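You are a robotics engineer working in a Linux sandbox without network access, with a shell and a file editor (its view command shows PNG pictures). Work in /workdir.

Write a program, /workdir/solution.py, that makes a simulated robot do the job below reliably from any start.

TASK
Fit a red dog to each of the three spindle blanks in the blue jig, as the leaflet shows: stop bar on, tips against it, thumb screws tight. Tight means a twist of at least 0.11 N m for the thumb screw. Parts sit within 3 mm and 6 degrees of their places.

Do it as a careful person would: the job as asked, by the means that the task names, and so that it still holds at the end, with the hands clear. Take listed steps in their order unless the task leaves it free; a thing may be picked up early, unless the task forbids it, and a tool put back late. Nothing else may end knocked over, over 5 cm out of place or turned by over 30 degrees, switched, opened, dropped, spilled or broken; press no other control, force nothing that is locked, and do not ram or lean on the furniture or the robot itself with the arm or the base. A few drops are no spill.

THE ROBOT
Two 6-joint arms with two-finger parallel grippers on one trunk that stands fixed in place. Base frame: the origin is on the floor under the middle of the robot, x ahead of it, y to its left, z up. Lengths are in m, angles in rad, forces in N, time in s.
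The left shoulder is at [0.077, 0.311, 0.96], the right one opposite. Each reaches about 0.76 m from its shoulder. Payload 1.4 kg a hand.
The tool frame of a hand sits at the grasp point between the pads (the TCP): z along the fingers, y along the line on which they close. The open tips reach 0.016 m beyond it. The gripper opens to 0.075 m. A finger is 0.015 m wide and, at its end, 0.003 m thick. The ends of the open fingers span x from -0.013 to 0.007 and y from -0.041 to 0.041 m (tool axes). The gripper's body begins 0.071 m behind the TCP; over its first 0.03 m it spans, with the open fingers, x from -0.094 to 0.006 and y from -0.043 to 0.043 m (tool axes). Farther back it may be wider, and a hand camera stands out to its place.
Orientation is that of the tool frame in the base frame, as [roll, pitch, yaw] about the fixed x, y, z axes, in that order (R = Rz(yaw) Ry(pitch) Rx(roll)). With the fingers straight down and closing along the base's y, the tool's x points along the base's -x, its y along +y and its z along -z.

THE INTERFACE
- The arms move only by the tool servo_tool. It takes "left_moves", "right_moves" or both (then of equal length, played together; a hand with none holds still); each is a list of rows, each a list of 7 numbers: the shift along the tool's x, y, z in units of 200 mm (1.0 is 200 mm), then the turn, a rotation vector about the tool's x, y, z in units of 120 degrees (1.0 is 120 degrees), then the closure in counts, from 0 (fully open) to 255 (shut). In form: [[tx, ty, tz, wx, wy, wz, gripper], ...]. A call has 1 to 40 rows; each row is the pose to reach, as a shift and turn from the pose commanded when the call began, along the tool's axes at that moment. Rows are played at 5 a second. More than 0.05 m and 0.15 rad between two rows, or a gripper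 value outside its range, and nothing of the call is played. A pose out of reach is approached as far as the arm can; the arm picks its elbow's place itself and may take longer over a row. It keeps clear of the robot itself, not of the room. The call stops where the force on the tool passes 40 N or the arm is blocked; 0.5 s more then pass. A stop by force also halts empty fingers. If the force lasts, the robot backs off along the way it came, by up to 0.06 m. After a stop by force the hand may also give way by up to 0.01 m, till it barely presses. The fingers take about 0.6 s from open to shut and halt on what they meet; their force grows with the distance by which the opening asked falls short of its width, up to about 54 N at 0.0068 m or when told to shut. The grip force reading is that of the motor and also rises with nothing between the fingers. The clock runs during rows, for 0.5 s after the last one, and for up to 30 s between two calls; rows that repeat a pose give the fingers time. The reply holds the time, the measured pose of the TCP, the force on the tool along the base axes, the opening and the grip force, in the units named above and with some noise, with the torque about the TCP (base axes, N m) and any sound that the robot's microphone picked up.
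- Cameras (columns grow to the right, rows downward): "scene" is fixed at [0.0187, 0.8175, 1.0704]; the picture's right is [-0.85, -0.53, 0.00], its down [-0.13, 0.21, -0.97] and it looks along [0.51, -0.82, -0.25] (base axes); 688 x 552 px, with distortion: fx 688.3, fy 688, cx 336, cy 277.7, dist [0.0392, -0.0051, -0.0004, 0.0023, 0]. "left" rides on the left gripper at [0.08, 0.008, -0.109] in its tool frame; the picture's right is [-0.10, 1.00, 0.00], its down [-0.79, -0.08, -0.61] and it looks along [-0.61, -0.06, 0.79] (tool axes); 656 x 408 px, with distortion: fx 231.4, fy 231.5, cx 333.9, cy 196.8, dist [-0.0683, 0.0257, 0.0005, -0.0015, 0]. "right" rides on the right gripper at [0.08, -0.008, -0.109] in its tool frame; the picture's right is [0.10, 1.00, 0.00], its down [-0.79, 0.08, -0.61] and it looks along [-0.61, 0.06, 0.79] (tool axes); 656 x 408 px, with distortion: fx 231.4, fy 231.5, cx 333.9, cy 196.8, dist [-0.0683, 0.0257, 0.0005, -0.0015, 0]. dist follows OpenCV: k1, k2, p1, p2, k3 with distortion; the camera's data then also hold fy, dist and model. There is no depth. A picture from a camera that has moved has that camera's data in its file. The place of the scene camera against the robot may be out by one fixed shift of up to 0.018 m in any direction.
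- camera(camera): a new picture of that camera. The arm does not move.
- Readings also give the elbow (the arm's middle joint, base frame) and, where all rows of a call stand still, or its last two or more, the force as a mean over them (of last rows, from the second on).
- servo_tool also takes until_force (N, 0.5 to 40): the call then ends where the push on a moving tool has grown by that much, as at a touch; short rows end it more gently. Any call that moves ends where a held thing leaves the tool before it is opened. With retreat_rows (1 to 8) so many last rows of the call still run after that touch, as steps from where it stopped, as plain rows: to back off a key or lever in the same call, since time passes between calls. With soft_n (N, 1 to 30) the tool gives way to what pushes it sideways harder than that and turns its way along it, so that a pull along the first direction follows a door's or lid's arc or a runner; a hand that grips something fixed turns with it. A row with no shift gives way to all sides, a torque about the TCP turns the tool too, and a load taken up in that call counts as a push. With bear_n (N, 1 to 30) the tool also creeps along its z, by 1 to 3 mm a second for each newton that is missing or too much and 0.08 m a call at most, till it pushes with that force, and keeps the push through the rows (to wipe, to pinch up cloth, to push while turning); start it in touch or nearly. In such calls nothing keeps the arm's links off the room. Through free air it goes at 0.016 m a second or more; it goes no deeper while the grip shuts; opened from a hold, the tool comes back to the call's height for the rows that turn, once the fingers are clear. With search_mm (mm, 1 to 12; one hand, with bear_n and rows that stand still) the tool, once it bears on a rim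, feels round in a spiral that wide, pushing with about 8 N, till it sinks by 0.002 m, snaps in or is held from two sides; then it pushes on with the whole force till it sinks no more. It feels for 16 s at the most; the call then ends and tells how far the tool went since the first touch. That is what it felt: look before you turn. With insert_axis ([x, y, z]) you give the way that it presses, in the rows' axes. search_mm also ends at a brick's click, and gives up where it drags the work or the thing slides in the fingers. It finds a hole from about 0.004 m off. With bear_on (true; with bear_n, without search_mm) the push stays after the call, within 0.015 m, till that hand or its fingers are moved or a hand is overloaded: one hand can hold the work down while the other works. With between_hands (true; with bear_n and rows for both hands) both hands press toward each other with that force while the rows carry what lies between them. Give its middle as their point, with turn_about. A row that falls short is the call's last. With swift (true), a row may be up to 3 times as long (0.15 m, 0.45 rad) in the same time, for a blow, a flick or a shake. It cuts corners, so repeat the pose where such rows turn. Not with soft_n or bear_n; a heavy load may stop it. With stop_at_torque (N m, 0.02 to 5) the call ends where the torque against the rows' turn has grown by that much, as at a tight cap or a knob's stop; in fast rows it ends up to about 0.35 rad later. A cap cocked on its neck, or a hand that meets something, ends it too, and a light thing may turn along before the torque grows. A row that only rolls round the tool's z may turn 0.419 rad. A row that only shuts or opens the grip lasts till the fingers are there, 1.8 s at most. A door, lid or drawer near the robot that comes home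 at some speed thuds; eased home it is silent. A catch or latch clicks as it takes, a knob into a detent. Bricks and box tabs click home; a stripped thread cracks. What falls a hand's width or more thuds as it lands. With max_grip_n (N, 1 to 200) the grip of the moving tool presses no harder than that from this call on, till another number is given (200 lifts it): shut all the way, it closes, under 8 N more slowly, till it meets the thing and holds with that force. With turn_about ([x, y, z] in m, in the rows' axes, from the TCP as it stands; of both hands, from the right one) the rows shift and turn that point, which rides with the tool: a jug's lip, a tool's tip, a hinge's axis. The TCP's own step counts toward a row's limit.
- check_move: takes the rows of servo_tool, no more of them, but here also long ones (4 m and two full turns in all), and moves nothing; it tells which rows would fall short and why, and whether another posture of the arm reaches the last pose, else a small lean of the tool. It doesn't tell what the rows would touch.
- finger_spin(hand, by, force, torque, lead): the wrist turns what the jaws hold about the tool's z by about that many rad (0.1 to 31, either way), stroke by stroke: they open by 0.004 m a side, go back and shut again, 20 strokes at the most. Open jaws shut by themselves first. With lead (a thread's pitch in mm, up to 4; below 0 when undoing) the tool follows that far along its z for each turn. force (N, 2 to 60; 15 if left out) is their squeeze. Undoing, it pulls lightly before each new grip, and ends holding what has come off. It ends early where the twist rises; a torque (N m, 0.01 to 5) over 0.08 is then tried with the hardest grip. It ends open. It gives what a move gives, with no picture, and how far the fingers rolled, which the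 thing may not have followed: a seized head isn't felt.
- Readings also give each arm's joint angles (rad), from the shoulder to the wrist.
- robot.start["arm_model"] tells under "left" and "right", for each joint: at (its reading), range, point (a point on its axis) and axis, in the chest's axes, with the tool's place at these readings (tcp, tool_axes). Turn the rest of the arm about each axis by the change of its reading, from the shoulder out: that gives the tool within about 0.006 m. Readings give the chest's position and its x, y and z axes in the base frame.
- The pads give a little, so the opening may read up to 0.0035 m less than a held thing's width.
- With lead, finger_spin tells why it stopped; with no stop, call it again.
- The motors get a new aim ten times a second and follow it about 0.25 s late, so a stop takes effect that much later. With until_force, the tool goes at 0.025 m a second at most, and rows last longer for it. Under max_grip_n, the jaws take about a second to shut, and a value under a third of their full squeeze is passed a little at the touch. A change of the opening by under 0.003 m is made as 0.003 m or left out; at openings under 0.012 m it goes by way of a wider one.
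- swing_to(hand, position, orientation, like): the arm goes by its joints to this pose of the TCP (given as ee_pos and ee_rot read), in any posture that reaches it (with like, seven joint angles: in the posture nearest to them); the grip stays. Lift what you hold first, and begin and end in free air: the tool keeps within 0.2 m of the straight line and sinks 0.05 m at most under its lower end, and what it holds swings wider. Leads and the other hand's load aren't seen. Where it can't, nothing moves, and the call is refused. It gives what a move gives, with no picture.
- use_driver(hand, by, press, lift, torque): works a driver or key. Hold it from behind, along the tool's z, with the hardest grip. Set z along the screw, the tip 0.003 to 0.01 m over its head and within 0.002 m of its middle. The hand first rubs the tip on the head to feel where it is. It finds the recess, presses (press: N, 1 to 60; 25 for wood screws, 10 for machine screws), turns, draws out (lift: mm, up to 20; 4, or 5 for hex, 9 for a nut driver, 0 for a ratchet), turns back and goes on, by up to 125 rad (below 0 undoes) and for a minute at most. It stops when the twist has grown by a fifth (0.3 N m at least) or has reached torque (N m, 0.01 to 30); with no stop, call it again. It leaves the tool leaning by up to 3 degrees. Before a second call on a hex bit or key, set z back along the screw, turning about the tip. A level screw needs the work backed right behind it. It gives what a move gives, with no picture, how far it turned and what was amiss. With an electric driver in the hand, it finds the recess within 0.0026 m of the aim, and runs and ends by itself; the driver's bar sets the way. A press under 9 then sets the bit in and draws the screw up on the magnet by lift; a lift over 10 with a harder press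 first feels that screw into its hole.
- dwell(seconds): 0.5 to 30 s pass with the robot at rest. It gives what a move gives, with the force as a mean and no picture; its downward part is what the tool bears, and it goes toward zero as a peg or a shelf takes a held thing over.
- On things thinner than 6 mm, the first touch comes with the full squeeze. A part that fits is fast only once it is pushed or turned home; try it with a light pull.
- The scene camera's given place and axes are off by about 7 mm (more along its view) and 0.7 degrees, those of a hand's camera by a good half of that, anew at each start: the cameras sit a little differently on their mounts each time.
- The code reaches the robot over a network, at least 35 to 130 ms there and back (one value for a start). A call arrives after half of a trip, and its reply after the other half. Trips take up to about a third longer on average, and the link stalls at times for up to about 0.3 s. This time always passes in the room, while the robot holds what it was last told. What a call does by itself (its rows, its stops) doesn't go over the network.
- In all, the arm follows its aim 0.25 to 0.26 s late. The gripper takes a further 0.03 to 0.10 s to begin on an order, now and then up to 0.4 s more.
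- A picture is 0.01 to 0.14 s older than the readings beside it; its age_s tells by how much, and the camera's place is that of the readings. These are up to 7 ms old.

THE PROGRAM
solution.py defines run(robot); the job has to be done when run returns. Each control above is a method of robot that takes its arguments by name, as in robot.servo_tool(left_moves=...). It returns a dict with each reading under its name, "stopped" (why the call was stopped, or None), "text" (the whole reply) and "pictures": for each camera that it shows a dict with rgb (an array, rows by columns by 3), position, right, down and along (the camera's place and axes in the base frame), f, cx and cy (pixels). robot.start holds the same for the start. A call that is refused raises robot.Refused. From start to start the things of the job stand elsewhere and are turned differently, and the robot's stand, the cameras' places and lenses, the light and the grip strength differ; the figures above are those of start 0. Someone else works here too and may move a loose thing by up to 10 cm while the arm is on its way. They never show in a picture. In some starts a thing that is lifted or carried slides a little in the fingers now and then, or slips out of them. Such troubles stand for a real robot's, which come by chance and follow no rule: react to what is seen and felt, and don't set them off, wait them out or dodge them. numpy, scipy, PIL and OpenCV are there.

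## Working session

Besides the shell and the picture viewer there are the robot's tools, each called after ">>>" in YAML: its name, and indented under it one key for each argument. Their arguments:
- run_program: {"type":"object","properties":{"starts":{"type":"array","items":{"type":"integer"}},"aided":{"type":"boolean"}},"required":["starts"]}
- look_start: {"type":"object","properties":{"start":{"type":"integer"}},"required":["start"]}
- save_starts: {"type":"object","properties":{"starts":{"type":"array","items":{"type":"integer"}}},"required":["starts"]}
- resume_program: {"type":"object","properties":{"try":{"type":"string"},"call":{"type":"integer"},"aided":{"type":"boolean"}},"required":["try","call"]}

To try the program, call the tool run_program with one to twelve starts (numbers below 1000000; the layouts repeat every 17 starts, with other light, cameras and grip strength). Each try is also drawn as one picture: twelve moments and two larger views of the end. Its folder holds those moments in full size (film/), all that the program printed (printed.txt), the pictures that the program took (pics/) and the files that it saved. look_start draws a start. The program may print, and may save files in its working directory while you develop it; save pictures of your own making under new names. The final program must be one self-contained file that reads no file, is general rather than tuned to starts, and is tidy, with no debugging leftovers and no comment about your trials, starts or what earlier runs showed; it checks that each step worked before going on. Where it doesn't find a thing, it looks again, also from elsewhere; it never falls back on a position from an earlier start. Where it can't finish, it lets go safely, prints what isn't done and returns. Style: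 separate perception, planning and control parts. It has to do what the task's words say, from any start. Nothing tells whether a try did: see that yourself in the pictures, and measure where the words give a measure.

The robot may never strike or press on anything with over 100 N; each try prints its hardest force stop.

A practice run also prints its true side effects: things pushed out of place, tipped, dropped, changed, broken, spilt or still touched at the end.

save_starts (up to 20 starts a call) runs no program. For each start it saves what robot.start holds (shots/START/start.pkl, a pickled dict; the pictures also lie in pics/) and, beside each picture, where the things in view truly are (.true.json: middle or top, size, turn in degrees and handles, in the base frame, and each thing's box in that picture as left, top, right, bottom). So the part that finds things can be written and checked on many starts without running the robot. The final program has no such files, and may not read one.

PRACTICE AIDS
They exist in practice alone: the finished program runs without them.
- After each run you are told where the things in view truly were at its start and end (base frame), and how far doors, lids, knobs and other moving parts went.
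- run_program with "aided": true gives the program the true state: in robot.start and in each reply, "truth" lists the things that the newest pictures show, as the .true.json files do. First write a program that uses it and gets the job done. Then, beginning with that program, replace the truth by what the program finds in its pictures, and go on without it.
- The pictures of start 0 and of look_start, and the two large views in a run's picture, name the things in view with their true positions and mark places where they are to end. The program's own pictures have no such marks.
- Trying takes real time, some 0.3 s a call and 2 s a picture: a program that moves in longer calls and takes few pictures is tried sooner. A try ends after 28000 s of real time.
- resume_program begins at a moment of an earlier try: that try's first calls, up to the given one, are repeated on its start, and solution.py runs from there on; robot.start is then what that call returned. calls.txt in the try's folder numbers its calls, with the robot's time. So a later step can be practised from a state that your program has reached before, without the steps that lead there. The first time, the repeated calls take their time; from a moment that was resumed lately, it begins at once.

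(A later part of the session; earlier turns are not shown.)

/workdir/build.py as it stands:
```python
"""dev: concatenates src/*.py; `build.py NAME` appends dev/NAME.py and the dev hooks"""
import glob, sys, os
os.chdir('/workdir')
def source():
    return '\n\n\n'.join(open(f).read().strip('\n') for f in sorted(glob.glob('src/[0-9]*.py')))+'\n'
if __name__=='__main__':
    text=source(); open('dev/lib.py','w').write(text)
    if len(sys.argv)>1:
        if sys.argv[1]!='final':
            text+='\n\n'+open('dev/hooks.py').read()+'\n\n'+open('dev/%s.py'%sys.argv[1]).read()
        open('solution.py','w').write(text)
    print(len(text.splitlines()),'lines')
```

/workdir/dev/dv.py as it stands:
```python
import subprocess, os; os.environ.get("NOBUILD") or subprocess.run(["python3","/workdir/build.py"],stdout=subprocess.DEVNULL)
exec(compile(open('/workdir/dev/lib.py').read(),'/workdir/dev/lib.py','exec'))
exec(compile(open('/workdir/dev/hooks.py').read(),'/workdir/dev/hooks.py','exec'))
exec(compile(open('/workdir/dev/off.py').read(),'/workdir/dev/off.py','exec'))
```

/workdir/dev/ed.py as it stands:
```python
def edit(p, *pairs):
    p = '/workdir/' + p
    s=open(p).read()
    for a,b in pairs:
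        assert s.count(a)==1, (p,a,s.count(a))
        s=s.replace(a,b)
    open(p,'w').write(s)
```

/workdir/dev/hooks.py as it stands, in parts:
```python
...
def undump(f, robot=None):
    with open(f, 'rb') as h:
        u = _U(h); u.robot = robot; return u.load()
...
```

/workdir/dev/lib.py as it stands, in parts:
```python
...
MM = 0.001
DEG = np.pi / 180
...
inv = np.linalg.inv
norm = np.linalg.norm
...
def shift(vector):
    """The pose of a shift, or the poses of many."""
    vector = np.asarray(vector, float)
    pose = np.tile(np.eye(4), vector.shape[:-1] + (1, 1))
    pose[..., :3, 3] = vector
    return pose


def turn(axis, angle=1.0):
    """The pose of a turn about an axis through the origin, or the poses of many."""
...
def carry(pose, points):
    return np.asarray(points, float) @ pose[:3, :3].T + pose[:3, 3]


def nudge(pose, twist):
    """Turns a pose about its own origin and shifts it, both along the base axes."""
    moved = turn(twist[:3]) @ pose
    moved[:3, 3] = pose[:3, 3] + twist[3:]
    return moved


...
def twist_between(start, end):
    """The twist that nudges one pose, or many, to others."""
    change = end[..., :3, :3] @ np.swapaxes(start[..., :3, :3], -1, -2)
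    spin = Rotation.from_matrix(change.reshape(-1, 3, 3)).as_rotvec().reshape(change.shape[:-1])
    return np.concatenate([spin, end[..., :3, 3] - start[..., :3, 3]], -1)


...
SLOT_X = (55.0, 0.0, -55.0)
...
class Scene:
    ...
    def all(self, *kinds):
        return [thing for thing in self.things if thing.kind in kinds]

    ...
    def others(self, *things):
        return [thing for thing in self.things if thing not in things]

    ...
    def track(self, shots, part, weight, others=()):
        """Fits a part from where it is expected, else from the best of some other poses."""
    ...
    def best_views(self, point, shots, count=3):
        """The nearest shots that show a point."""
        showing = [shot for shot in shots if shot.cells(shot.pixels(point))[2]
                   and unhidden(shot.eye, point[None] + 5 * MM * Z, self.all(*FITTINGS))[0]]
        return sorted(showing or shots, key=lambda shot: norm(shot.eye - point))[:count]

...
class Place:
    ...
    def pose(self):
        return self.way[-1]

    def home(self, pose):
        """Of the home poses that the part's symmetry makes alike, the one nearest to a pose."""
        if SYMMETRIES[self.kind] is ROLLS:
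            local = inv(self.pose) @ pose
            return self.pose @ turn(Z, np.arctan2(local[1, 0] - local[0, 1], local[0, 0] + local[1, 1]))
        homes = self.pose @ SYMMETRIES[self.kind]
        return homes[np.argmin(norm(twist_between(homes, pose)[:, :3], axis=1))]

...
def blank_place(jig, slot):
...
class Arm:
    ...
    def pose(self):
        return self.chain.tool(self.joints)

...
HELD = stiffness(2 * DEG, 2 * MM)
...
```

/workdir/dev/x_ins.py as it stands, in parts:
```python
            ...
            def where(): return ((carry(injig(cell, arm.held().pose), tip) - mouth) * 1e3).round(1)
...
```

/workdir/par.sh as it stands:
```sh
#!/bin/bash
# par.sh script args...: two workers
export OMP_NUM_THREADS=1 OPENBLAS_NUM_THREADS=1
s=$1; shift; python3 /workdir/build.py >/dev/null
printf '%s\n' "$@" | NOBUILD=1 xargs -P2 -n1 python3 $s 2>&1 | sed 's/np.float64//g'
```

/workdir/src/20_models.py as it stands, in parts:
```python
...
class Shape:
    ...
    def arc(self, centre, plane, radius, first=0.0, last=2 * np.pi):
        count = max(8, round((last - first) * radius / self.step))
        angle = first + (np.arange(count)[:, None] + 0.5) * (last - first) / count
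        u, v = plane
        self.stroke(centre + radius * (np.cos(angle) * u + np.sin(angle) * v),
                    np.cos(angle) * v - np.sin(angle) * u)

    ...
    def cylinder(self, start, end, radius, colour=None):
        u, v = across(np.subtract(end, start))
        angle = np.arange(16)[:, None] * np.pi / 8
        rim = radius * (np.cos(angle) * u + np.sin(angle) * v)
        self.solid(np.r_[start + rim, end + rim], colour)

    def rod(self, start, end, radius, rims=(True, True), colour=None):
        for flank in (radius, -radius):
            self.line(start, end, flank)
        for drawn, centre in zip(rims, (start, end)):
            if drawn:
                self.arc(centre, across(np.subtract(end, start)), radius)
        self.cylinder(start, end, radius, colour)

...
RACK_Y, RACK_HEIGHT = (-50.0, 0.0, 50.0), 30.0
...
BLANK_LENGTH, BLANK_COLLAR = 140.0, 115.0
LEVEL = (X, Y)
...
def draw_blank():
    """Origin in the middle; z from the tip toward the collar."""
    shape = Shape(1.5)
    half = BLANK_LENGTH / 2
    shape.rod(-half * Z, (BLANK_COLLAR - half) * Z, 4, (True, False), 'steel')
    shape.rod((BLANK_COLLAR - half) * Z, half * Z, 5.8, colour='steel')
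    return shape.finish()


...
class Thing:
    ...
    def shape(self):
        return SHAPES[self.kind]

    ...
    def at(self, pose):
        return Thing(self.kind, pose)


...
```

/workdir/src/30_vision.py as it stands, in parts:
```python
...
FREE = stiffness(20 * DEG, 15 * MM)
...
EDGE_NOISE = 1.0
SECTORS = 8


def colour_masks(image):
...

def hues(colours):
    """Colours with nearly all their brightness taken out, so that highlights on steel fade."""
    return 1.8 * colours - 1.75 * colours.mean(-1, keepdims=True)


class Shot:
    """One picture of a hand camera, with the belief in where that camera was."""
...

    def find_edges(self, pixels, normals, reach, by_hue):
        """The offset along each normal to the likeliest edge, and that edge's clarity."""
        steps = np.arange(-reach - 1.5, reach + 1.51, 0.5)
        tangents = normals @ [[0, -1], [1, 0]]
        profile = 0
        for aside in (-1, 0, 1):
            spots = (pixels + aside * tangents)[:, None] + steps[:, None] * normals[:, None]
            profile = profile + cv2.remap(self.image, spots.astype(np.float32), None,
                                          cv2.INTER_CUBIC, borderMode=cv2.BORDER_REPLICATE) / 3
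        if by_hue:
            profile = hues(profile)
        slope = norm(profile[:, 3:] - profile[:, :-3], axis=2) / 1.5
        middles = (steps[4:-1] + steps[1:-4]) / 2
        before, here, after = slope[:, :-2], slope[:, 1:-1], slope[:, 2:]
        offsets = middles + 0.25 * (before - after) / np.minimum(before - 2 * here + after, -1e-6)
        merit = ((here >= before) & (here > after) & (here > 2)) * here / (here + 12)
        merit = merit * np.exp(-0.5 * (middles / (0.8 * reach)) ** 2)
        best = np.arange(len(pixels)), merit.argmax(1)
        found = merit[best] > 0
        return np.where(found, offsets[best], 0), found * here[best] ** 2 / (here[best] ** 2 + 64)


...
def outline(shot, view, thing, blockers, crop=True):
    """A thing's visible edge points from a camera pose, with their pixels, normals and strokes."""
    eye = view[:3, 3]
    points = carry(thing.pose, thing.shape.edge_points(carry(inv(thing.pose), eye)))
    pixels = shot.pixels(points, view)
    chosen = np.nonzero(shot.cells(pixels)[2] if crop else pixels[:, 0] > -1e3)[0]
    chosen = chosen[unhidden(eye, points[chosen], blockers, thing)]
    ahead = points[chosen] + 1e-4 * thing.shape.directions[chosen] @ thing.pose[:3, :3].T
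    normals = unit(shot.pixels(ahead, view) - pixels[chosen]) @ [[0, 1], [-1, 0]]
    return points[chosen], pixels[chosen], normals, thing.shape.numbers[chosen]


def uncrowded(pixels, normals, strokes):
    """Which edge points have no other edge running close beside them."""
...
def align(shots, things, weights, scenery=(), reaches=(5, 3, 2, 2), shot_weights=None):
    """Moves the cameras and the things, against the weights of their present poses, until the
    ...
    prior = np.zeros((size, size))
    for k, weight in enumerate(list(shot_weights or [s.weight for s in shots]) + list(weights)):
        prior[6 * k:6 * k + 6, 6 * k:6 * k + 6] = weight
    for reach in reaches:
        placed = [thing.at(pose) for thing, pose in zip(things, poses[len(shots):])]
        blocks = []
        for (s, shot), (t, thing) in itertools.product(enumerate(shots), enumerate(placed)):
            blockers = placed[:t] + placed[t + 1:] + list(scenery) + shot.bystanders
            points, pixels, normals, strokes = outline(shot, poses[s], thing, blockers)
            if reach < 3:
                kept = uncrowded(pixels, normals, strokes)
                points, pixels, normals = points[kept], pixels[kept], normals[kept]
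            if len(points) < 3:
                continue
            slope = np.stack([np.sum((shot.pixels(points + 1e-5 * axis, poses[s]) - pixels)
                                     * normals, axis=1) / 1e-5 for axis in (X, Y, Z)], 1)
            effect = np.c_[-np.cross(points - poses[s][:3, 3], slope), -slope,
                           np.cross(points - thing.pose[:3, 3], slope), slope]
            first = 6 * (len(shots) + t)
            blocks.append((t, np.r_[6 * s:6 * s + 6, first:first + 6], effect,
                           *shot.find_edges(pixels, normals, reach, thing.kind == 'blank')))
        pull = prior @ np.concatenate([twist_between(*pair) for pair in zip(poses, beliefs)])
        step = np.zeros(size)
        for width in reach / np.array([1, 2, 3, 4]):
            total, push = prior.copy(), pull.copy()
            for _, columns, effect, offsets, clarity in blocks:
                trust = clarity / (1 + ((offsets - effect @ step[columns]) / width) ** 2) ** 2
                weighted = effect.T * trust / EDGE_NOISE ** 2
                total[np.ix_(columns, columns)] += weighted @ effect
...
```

View /tmp/a.png

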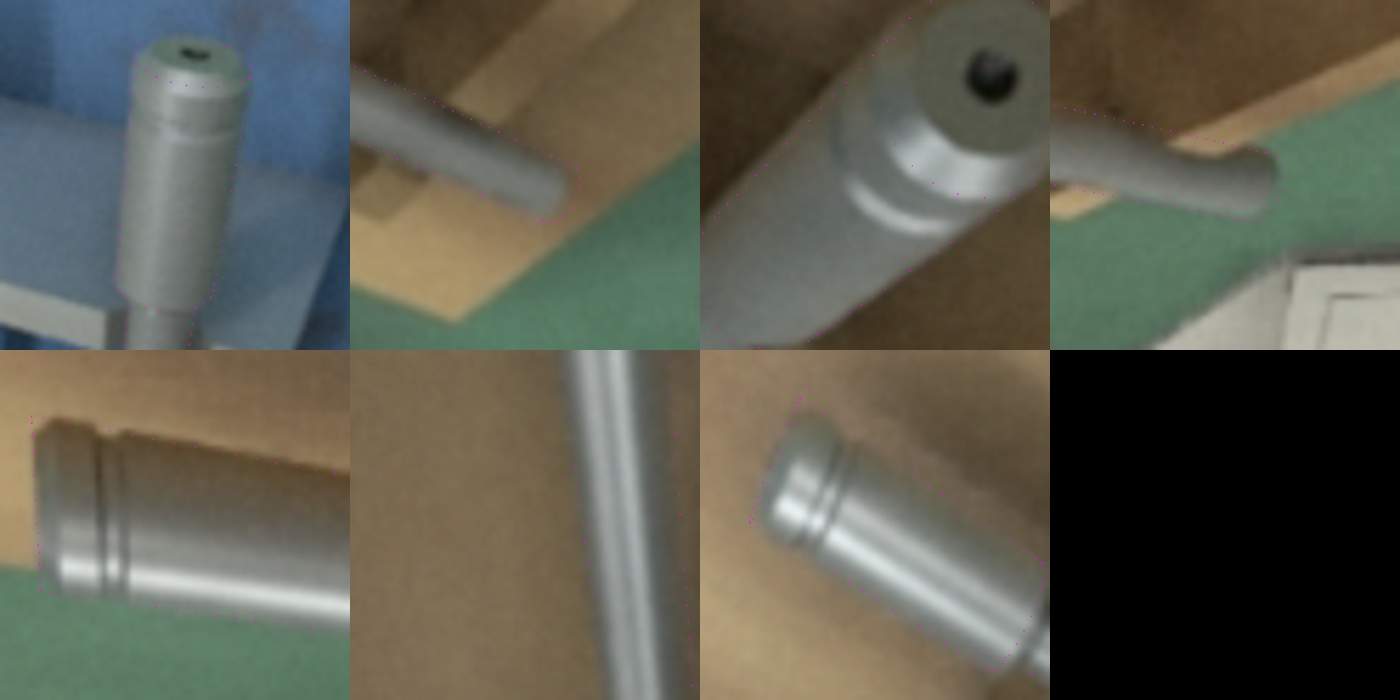

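```bash
cd /workdir; python3 - <<'E'
exec(open('dev/ed.py').read())
edit('src/20_models.py',
 ('''    shape.rod(-half * Z, (BLANK_COLLAR - half) * Z, 4, (True, False), 'steel')
    shape.rod((BLANK_COLLAR - half) * Z, half * Z, 5.8, colour='steel')
''','''    shape.rod((1 - half) * Z, (BLANK_COLLAR - half) * Z, 4, (True, False), 'steel')
    shape.rod((BLANK_COLLAR - half) * Z, (half - 1.4) * Z, 5.8, colour='steel')
    for end, chamfer, radius in ((-half, -1, 3), (half, 1.4, 4.4)):
        shape.arc(end * Z, LEVEL, radius)
        shape.cylinder((end - chamfer) * Z, end * Z, radius, 'steel')
'''))
edit('src/30_vision.py',
 ('''def hues(colours):
    """Colours with nearly all their brightness taken out, so that highlights on steel fade."""
    return 1.8 * colours - 1.75 * colours.mean(-1, keepdims=True)


''',''),
 ('''    def find_edges(self, pixels, normals, reach, by_hue):
        """The offset along each normal to the likeliest edge, and that edge's clarity."""
''','''    def find_edges(self, pixels, normals, reach, shiny):
        """The offset along each normal to the likeliest edge, and that edge's clarity.

        shiny is 1 or -1 where a steel rod lies that way along the normal. An edge that gets
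        brighter toward the rod may be a highlight, so only its change of hue counts.
        """
'''),
 ('''        if by_hue:
            profile = hues(profile)
        slope = norm(profile[:, 3:] - profile[:, :-3], axis=2) / 1.5
''','''        change = profile[:, 3:] - profile[:, :-3]
        brighter = change.mean(2, keepdims=True)
        change = np.where(brighter * shiny[:, None, None] > 0, 1.8 * change - 1.75 * brighter, change)
        slope = norm(change, axis=2) / 1.5
'''),
 ('''with their pixels, normals and strokes."""''','''with their pixels, normals and numbers."""'''),
 ("normals, thing.shape.numbers[chosen]","normals, chosen"),
 ('''            points, pixels, normals, strokes = outline(shot, poses[s], thing, blockers)
            if reach < 3:
                kept = uncrowded(pixels, normals, strokes)
                points, pixels, normals = points[kept], pixels[kept], normals[kept]
''','''            points, pixels, normals, chosen = outline(shot, poses[s], thing, blockers)
            if reach < 3:
                kept = uncrowded(pixels, normals, thing.shape.numbers[chosen])
                points, pixels, normals, chosen = points[kept], pixels[kept], normals[kept], chosen[kept]
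            shiny = SIGN * np.sign(thing.shape.radii[chosen]) * (thing.kind == 'blank')
'''),
 ("reach, thing.kind == 'blank')","reach, shiny)"),
 ("SECTORS = 8\n","SECTORS = 8\nSIGN = 1\n"))
E
cat > dev/t10.py <<'E'
exec(open('/workdir/dev/dv.py').read())
def one(n):
    global SIGN
    sc,S,C=undump('/tmp/pt%s.pkl'%n); board=sc.one('blank board'); out=[]
    for SIGN in (1,-1):
        rng=np.random.default_rng(0); E=[];M=[]
        for b in sc.all('blank'):
            views=sc.best_views(b.middle,S,2); l=inv(board.pose)@b.pose; y=min(RACK_Y,key=lambda y:abs(y-l[1,3]*1e3))
            P=board.pose@shift([l[0,3],y*MM,.03])@turn(Y,np.sign(l[0,2])*90*DEG)
            for k in range(8):
                q=nudge(P,np.r_[rng.normal(0,2.5*DEG,3),rng.normal(0,2.5*MM,3)])
                fit=align(views,[b.at(q)],[FREE],sc.others(b),(7,5,3,2,2))
                ends=carry(inv(board.pose)@fit.poses[-1],[[0,0,-.07],[0,0,.07]])*1e3
                E.append(norm(ends[:,1:]-[y,RACK_HEIGHT],axis=1).max()); M.append(fit.match[0])
        E=np.array(E);M=np.array(M); good=E<2.5
        out.append('%2d ok e%.1f m%.2f/%.2f'%(good.sum(),np.median(E[good]) if good.any() else 9,M[good].mean() if good.any() else 0,M[~good].max() if (~good).any() else 0))
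    print('%2s'%n,' | '.join(out))
for n in sys.argv[1:]: one(n)
E
./par.sh dev/t10.py 0 1 2 4 5 7 8 10 12 14 15 16
```

```text
 0  5 ok e1.6 m0.67/0.67 |  1 ok e0.8 m0.81/0.84
 1  0 ok e9.0 m0.00/0.71 |  2 ok e0.9 m0.87/0.85
 4  2 ok e2.0 m0.81/0.76 |  2 ok e0.6 m0.79/0.75
 2  0 ok e9.0 m0.00/0.64 |  5 ok e1.0 m0.89/0.72
 5  7 ok e1.6 m0.63/0.67 |  5 ok e1.1 m0.79/0.75
 7  5 ok e0.5 m0.78/0.74 |  6 ok e0.7 m0.80/0.66
 8  0 ok e9.0 m0.00/0.67 |  3 ok e1.3 m0.92/0.73
10  0 ok e9.0 m0.00/0.68 |  1 ok e0.6 m0.89/0.87
12  1 ok e0.6 m0.73/0.73 |  4 ok e0.6 m0.85/0.81
14  1 ok e1.8 m0.66/0.74 |  3 ok e1.1 m0.84/0.74
15  0 ok e9.0 m0.00/0.72 |  3 ok e0.5 m0.79/0.73
16  9 ok e1.3 m0.66/0.68 |  7 ok e1.1 m0.92/0.75
```

```bash
cd /workdir; python3 - <<'E'
exec(open('dev/ed.py').read())
edit('src/30_vision.py',
 ("        change = np.where(brighter * shiny[:, None, None] > 0, 1.8 * change - 1.75 * brighter, change)\n",
  "        glare = brighter * shiny[:, None, None] > 0 if reach < SIGN[0] else (shiny[:, None, None] != 0) | (SIGN[1] and shiny.any())\n        change = np.where(glare, 1.8 * change - 1.75 * brighter, change)\n"),
 ("SIGN * np.sign","-np.sign"),("SIGN = 1","SIGN = 3, False"))
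E
sed -i 's/for SIGN in (1,-1):/for SIGN in ((0,True),(0,False),(3,False),(3,True),(4,False)):/' dev/t10.py; ./par.sh dev/t10.py 0 1 2 4 5 7 8 10 12 14 15 16
```

```text
 0 23 ok e0.8 m0.93/0.64 | 22 ok e0.8 m0.93/0.60 | 22 ok e0.7 m0.87/0.69 | 23 ok e0.7 m0.87/0.67 | 22 ok e0.7 m0.87/0.69
 1 14 ok e0.8 m0.92/0.73 | 13 ok e0.8 m0.92/0.76 | 14 ok e0.9 m0.88/0.71 | 22 ok e0.9 m0.83/0.72 | 16 ok e0.9 m0.84/0.71
 2 21 ok e1.0 m0.80/0.32 | 21 ok e0.9 m0.83/0.36 | 21 ok e1.0 m0.88/0.44 | 21 ok e1.0 m0.88/0.44 | 21 ok e1.0 m0.88/0.45
 4 21 ok e0.7 m0.86/0.54 | 19 ok e0.7 m0.86/0.91 | 19 ok e0.6 m0.82/0.89 | 21 ok e0.6 m0.83/0.57 | 19 ok e0.6 m0.82/0.90
 5 15 ok e0.8 m0.78/0.68 | 17 ok e0.8 m0.77/0.67 | 18 ok e0.8 m0.83/0.71 | 17 ok e0.6 m0.84/0.73 | 18 ok e0.9 m0.83/0.71
 7 23 ok e0.9 m0.84/0.35 | 20 ok e0.5 m0.84/0.82 | 20 ok e0.6 m0.81/0.80 | 22 ok e0.6 m0.82/0.80 | 20 ok e0.7 m0.81/0.81
 8 11 ok e0.7 m0.83/0.70 |  7 ok e0.8 m0.92/0.73 |  8 ok e1.5 m0.88/0.75 |  9 ok e1.5 m0.87/0.73 |  8 ok e1.3 m0.90/0.75
10 14 ok e1.1 m0.92/0.95 | 16 ok e0.8 m0.92/0.92 | 15 ok e0.7 m0.90/0.92 | 14 ok e0.7 m0.90/0.93 | 15 ok e0.7 m0.90/0.90
12 19 ok e0.6 m0.88/0.60 | 20 ok e0.6 m0.88/0.60 | 20 ok e0.5 m0.87/0.64 | 19 ok e0.6 m0.87/0.65 | 20 ok e0.6 m0.86/0.64
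14 21 ok e1.2 m0.83/0.59 | 21 ok e1.0 m0.84/0.60 | 21 ok e0.7 m0.83/0.61 | 21 ok e0.7 m0.83/0.61 | 21 ok e0.7 m0.83/0.61
15 18 ok e1.3 m0.77/0.62 | 18 ok e1.2 m0.79/0.65 | 20 ok e1.0 m0.74/0.64 | 18 ok e0.9 m0.76/0.67 | 18 ok e0.9 m0.76/0.67
16 23 ok e2.0 m0.93/0.28 | 23 ok e1.0 m0.94/0.31 | 22 ok e1.1 m0.92/0.87 | 23 ok e1.5 m0.92/0.37 | 22 ok e1.1 m0.92/0.87
```

```bash
cd /workdir; python3 - <<'E'
exec(open('dev/ed.py').read())
edit('src/30_vision.py',
 ("        glare = brighter * shiny[:, None, None] > 0 if reach < SIGN[0] else (shiny[:, None, None] != 0) | (SIGN[1] and shiny.any())\n",
  "        glare = brighter * shiny[:, None, None] > 0 if reach < 3 else shiny.any()\n"),
 ("SIGN = 3, False\n",""),
 ('''        shiny is 1 or -1 where a steel rod lies that way along the normal. An edge that gets
        brighter toward the rod may be a highlight, so only its change of hue counts.
''','''        shiny is 1 or -1 where a steel rod lies that way along the normal. Its highlights pass
        for edges, so only hue counts in a wide search and wherever it gets brighter inward.
'''))
E
cat > dev/t14.py <<'E'
exec(open('/workdir/dev/dv.py').read())
for r,n in (('0',233),('0',238),('0',267),('0',272),('0',301),('0',307),('5',228),('5',233),('5',334),('5',339),('5',378),('5',383)):
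    out=[]
    for dy in (-3,0,3):
        sc,shots,part,a,k=undump('/workdir/runs/030_start%s/tr_%s.pkl'%(r,n)); jig=sc.one('jig')
        slot=min(SLOT_X,key=lambda x:abs(x*MM-(inv(jig.pose)@part.pose)[0,3])); pl=blank_place(jig,slot)
        part.pose=shift(dy*MM*Y)@part.pose; ok=sc.track(shots,part,*a)
        m=align(shots,[part],[HELD],sc.others(part),(2,)).match[0]
        t=twist_between(pl.home(part.pose),part.pose); out.append('%s m%.2f y%5.1f z%4.1f p%4.1f'%(ok,m,t[4]*1e3,t[5]*1e3,np.degrees(t[0])))
    print(r,n,' | '.join(out))
E
python3 dev/t14.py
```

```text
0 233 True m0.87 y -0.0 z 0.6 p 0.6 | True m0.86 y  0.1 z 0.6 p 0.6 | True m0.87 y  0.3 z 0.5 p 0.6
0 238 True m0.79 y  0.2 z 0.2 p 0.3 | True m0.79 y  0.2 z 0.2 p 0.3 | True m0.79 y  0.2 z 0.2 p 0.3
0 267 True m0.86 y -1.1 z 0.2 p 0.2 | True m0.77 y  0.8 z 0.2 p 0.4 | True m0.86 y -0.9 z 0.2 p 0.3
0 272 True m0.88 y -1.1 z 0.0 p-0.0 | True m0.88 y -1.1 z 0.0 p 0.0 | True m0.84 y  5.0 z 0.0 p-0.0
0 301 True m0.77 y -4.8 z 1.7 p 2.1 | True m0.77 y -4.8 z 1.7 p 2.1 | True m0.77 y -4.8 z 1.7 p 2.1
0 307 True m0.83 y -4.8 z 1.9 p 2.2 | True m0.83 y -4.8 z 1.9 p 2.2 | True m0.83 y -4.8 z 1.9 p 2.2
5 228 True m0.54 y -1.9 z 1.6 p-0.8 | False m0.55 y -0.0 z 1.6 p-1.3 | True m0.51 y  2.2 z 0.1 p-1.1
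5 233 True m0.73 y -0.5 z 0.8 p-0.7 | True m0.78 y  2.8 z 0.4 p 0.3 | True m0.77 y  3.3 z-0.0 p-0.2
5 334 True m0.77 y  1.1 z-0.9 p-0.9 | True m0.78 y  2.4 z-0.6 p-1.5 | True m0.75 y  2.7 z-0.3 p-1.1
5 339 True m0.82 y  2.1 z-0.7 p-1.8 | True m0.82 y  2.3 z-0.5 p-1.7 | True m0.78 y  2.7 z 0.4 p-0.8
5 378 True m0.84 y -1.5 z 0.9 p 0.2 | True m0.84 y -1.5 z 0.9 p 0.2 | True m0.84 y -1.5 z 0.9 p 0.2
5 383 True m0.80 y -0.9 z 0.2 p-0.1 | True m0.80 y -0.9 z 0.2 p-0.1 | True m0.80 y -0.9 z 0.2 p-0.1
```

```bash
cd /workdir; cat dev/t2.py; python3 - <<'E'
import numpy as np
np.set_printoptions(precision=1,suppress=True,linewidth=200)
for r,ns in (('030_start5',(258,289,319,213,363)),('030_start0',(150,116,184,218))):
    M=np.loadtxt('/workdir/runs/%s/moves.txt'%r)
    for n in ns:
        for m in M[(M[:,0]>=n-2)&(M[:,0]<=n)]:
            print(r[-1],int(m[0]),'move',m[17:23]*1e3,'err',m[11:17]*1e3,'mm',m[29:32]*1e3)
E
```

```text
import numpy as np,sys,glob
np.set_printoptions(precision=1,suppress=True,linewidth=200)
for f in sys.argv[1:]:
    D=np.loadtxt(f+'/moves.txt'); n,side,stride,force,w=D[:,:5].T; q=D[:,5:11]; e=D[:,11:17]; mv=D[:,17:23]; sg=D[:,23:29]; c=D[:,29:32]
    for k in range(len(D)):
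        if force[k]==0 and stride[k]<.02: print(int(n[k]),int(side[k]),stride[k],w[k],'q3 %.1f'%q[k,2],'move',mv[k]*1e3,'over',e[k]*sg[k]*1e3,'xyz',c[k]*1e3)
    for s in (0,1):
        m=(side==s)&(force==0)&(stride>.02)
        if m.any(): print('fast',s,m.sum(),np.mean((e*sg)[m],0)*1e3,np.std((e*sg)[m],0)*1e3)
5 256 move [  0.3  25.4  24.2 -59.4   8.6   5.3] err [ 0.1  3.5  1.1 -0.3 -1.   2. ] mm [-1.   0.1 -1.7]
5 258 move [ 12.5  21.7  12.  -45.6   2.7  10.2] err [-0.6  6.9  2.5 -0.4  0.7  2.7] mm [-2.1 -0.6 -3.5]
5 287 move [ -2.4  45.3   0.6 -28.1 -13.2  -4. ] err [ 0.9 -3.9  3.2 -2.1  0.9  1.4] mm [-0.2 -0.2  0.8]
5 289 move [ -0.1  36.4   1.4 -39.4   6.6   3.2] err [  0.2 -12.7   8.7   3.5  -0.1   3.1] mm [-1.1  1.1  3.3]
5 317 move [  4.7  48.6   1.8 -56.2 -14.8   1.4] err [-0.2  0.3  7.2 -7.7  1.3  1.3] mm [-0.5  1.  -1.5]
5 319 move [ -5.7  48.1   2.8 -52.2  17.   -3.8] err [  2.5 -15.2  -2.3  22.8  -9.9  -5.3] mm [-3.2 -0.6  5.6]
5 211 move [  -7.6   92.2 -108.8   14.7   12.    -3.3] err [-0.7 -1.3  4.  10.9 -3.5 -1.2] mm [-2.   1.9 -2.5]
5 213 move [ -7.8  42.6 -42.2 -15.8  -5.6  -4.1] err [ 2.9  2.5 -2.5  4.3 -2.8 -1.2] mm [-2.  -1.3 -1.3]
5 361 move [  8.6  48.8 -26.  -25.6  18.5   5.1] err [-0.7  3.6 -3.1  1.3  0.2  2. ] mm [-0.  -0.4 -1.1]
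5 363 move [ -1.1  27.6  -6.8 -21.7  -4.7  -2.7] err [ 0.1  1.8 -1.8  1.4  1.2  2.9] mm [-0.2 -0.2 -0.5]
0 148 move [  5.7  57.3   5.6 -58.    3.7   1.4] err [-0.6 -3.2  5.  -3.6  2.1 -2.7] mm [-0.4  0.7  0.2]
0 150 move [  2.9  21.9  11.2 -33.4   3.4   7.4] err [-1.8 -3.7 -7.8 11.8 -1.1 -1.8] mm [0.3 0.8 3.3]
0 114 move [  5.5  33.3  15.2 -35.5  11.7  -6.9] err [ 0.1 -0.   6.3 -4.8  2.7  0.5] mm [-1.1  0.6 -1.4]
0 116 move [  3.5  24.   10.2 -34.5   0.6  -6.1] err [-3.1  3.6 -5.9  9.  -2.5  0.7] mm [-0.3  1.  -0.6]
0 182 move [ -4.5  37.8  -2.5 -21.8  -1.6 -11.4] err [  0.3  -7.4   2.7 -12.5  -2.    0.5] mm [ 3.3 -0.6  2.5]
0 184 move [  3.8  25.6  13.8 -16.9  10.3  -2.7] err [ -1.1  -4.9  11.9 -12.2   0.4  -1.9] mm [ 0.1  0.7 -0.8]
0 216 move [  8.6  38.1  16.4 -45.3  18.    2.7] err [-1.2 -1.2  3.7 -2.4 -1.3 -1. ] mm [-0.4 -0.4 -0.3]
0 218 move [  1.4  26.8   5.5 -33.7  -2.3   0.8] err [0.1 3.  0.4 4.1 0.1 1.8] mm [-1.7 -0.2 -1.6]
```

```bash
cd /workdir; cat > dev/t15.py <<'E'
import numpy as np,sys,glob
np.set_printoptions(precision=1,suppress=True,linewidth=200)
for f in sys.argv[1:]:
    D=np.loadtxt(f+'/moves.txt'); n,side,stride,force,w=D[:,:5].T; e=D[:,11:17]; mv=D[:,17:23]; sg=D[:,23:29]
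    print(f)
    for name,m in (('fast',(force==0)&(stride>.02)),('slow',(force==0)&(stride<.02))):
      for lo,hi in ((0,8),(8,25),(25,70),(70,9999)):
        out=[]
        for j in range(6):
            k=m&(np.abs(mv[:,j])*1e3>=lo)&(np.abs(mv[:,j])*1e3<hi); o=(e*sg)[k,j]*1e3
            out.append('%5.1f±%4.1f(%2d)'%(np.median(o),1.48*np.median(np.abs(o-np.median(o))),len(o)) if len(o)>2 else ' '*14)
        print(name,'%4d'%lo,*out)
E
python3 dev/t15.py runs/030_start0 runs/030_start5; cat dev/x_kick.py | head -30
```

```text
runs/030_start0
fast    0  -0.6± 1.9(80)   0.3± 2.9(39)   1.6± 6.0(80)   3.8± 3.9(39)  -1.0± 2.9(80)  -1.0± 3.1(80)
fast    8                                                                                          
fast   25                 -0.5± 5.0(32)                  3.6± 5.2(32)                              
fast   70                  2.5± 5.6( 9)                 -1.3± 8.1( 9)                              
slow    0  -0.6± 1.1(40)   2.3± 0.6( 5)   3.6± 4.8( 7)                  1.0± 2.1(35)   0.8± 2.2(37)
slow    8  -2.1± 1.2( 3)  -1.4± 3.9(10)   0.8± 4.2(17)   5.8± 7.9( 6)   0.6± 2.9( 8)  -3.4± 3.7( 6)
slow   25                 -3.8± 4.6(26)  -3.0± 8.5(15)   0.7± 7.2(23)                              
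slow   70                 -2.4± 3.4( 3)  -5.0± 9.8( 5)  -1.6± 7.5(15)                              
runs/030_start5
fast    0  -0.8± 2.9(89)   1.5± 6.1(62)   2.4± 8.6(89)   1.3± 6.1(62)  -1.1± 2.8(89)  -2.0± 3.9(89)
fast    8                                                                                          
fast   25                 -1.3± 6.1(19)                 -1.7±11.0(19)                              
fast   70                  3.5± 5.3( 8)                  1.2± 7.8( 8)                              
slow    0  -0.6± 1.5(53)                  2.4± 5.7(12)                 -0.2± 1.6(44)   0.6± 2.3(44)
slow    8  -1.0± 0.5( 4)  -0.7± 4.9(13)   1.9± 5.4(21)  -0.0± 5.6( 8)  -0.9± 1.6(11)  -1.2± 3.8(12)
slow   25                 -2.7± 6.3(33)   0.0± 7.1(18)  -0.9± 4.7(30)                              
slow   70                 -1.3± 5.3(10)   3.4± 4.2( 6)   4.1± 6.5(17)                              
def run(robot):
    tap, cell = begin(robot, Handler)
    try:
        arm = cell.arms[0]; place = bar_place(cell.scene.one('jig')); way = cell.way_in(arm, place)
        cell.move_load(arm, way[0]); L = []
        def rec(tag, target=None):
            L.append((tag, arm.aim.copy(), arm.readings, arm.reading('force'), arm.reading('joint angles'), None, tap.clock))
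        def swing(aim):
            arm.aim = aim; pose = arm.ideal.tool(arm.aim)
            arm.link.reply = tap.swing_to(hand='left', position=pose[:3, 3].tolist(), orientation=Rotation.from_matrix(pose[:3, :3]).as_euler('xyz').tolist())
        base = arm.readings; e = np.eye(6)[4]
        arm.play([base] * 3); rec('base')
        for k in range(8): arm.play([base + 1e-4 * e * (k % 2)] * 3); rec('tiny')
        for k in range(8): arm.play([base + 4e-3 * e * (k % 2)] * 3); rec('small')
        for k in range(10): swing(base + 0.028 * e * (k % 2)); rec('swing')
        for k in range(6): arm.play([base + 0.028 * e * (k % 2)] * 10); rec('long')
        T = arm.pose; cell.other(arm); cell.park(cell.other(arm))
        arm.slide(nudge(T, np.r_[0, -25 * DEG, 0, 0, 0, 0.06]), 0.02); base = arm.readings; print(base)
        for k in range(12): arm.play([base + 0.028 * e * (k % 2)] * 2); rec('bent')
        pickle.dump(L, open('ctl.pkl', 'wb'))
    except Exception: traceback.print_exc(file=sys.stdout)
```

```bash
cd /workdir && ls && wc -l src/*.py && ls dev && ls runs | tail -5
```

```text
backup
build.py
data
dev
dump_truth.py
par.sh
pics
runs
shots
solution.py
src
start0
    29 src/00_head.py
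   144 src/10_geometry.py
   393 src/20_models.py
   275 src/30_vision.py
   116 src/35_calibration.py
   314 src/40_scene.py
   121 src/50_paths.py
   377 src/55_grips.py
   176 src/60_control.py
   114 src/70_cell.py
   188 src/75_handling.py
   148 src/80_fitting.py
   125 src/90_job.py
  2520 total
__pycache__
cam.py
dv.py
ed.py
explore.py
fitblank.py
fitdog.py
fitfing.py
fitjig.py
hooks.py
jigs.pkl
kin.py
kinerr.py
kp.py
lib.py
load.py
models0.py
mont.py
off.py
resume.txt
t1.py
t10.py
t11.py
t12.py
t13.py
t14.py
t15.py
t2.py
t3.py
t4.py
t5.py
t6.py
t7.py
t8.py
t9.py
vis0.py
x_all.py
x_bar.py
x_ctl.py
x_ctl2.py
x_dog.py
x_id.py
x_ins.py
x_kick.py
x_rad.py
x_scr.py
x_scr2.py
x_scr3.py
x_survey.py
zoom.py
027_start5
028_start5
029_start5
030_start0
030_start5
```

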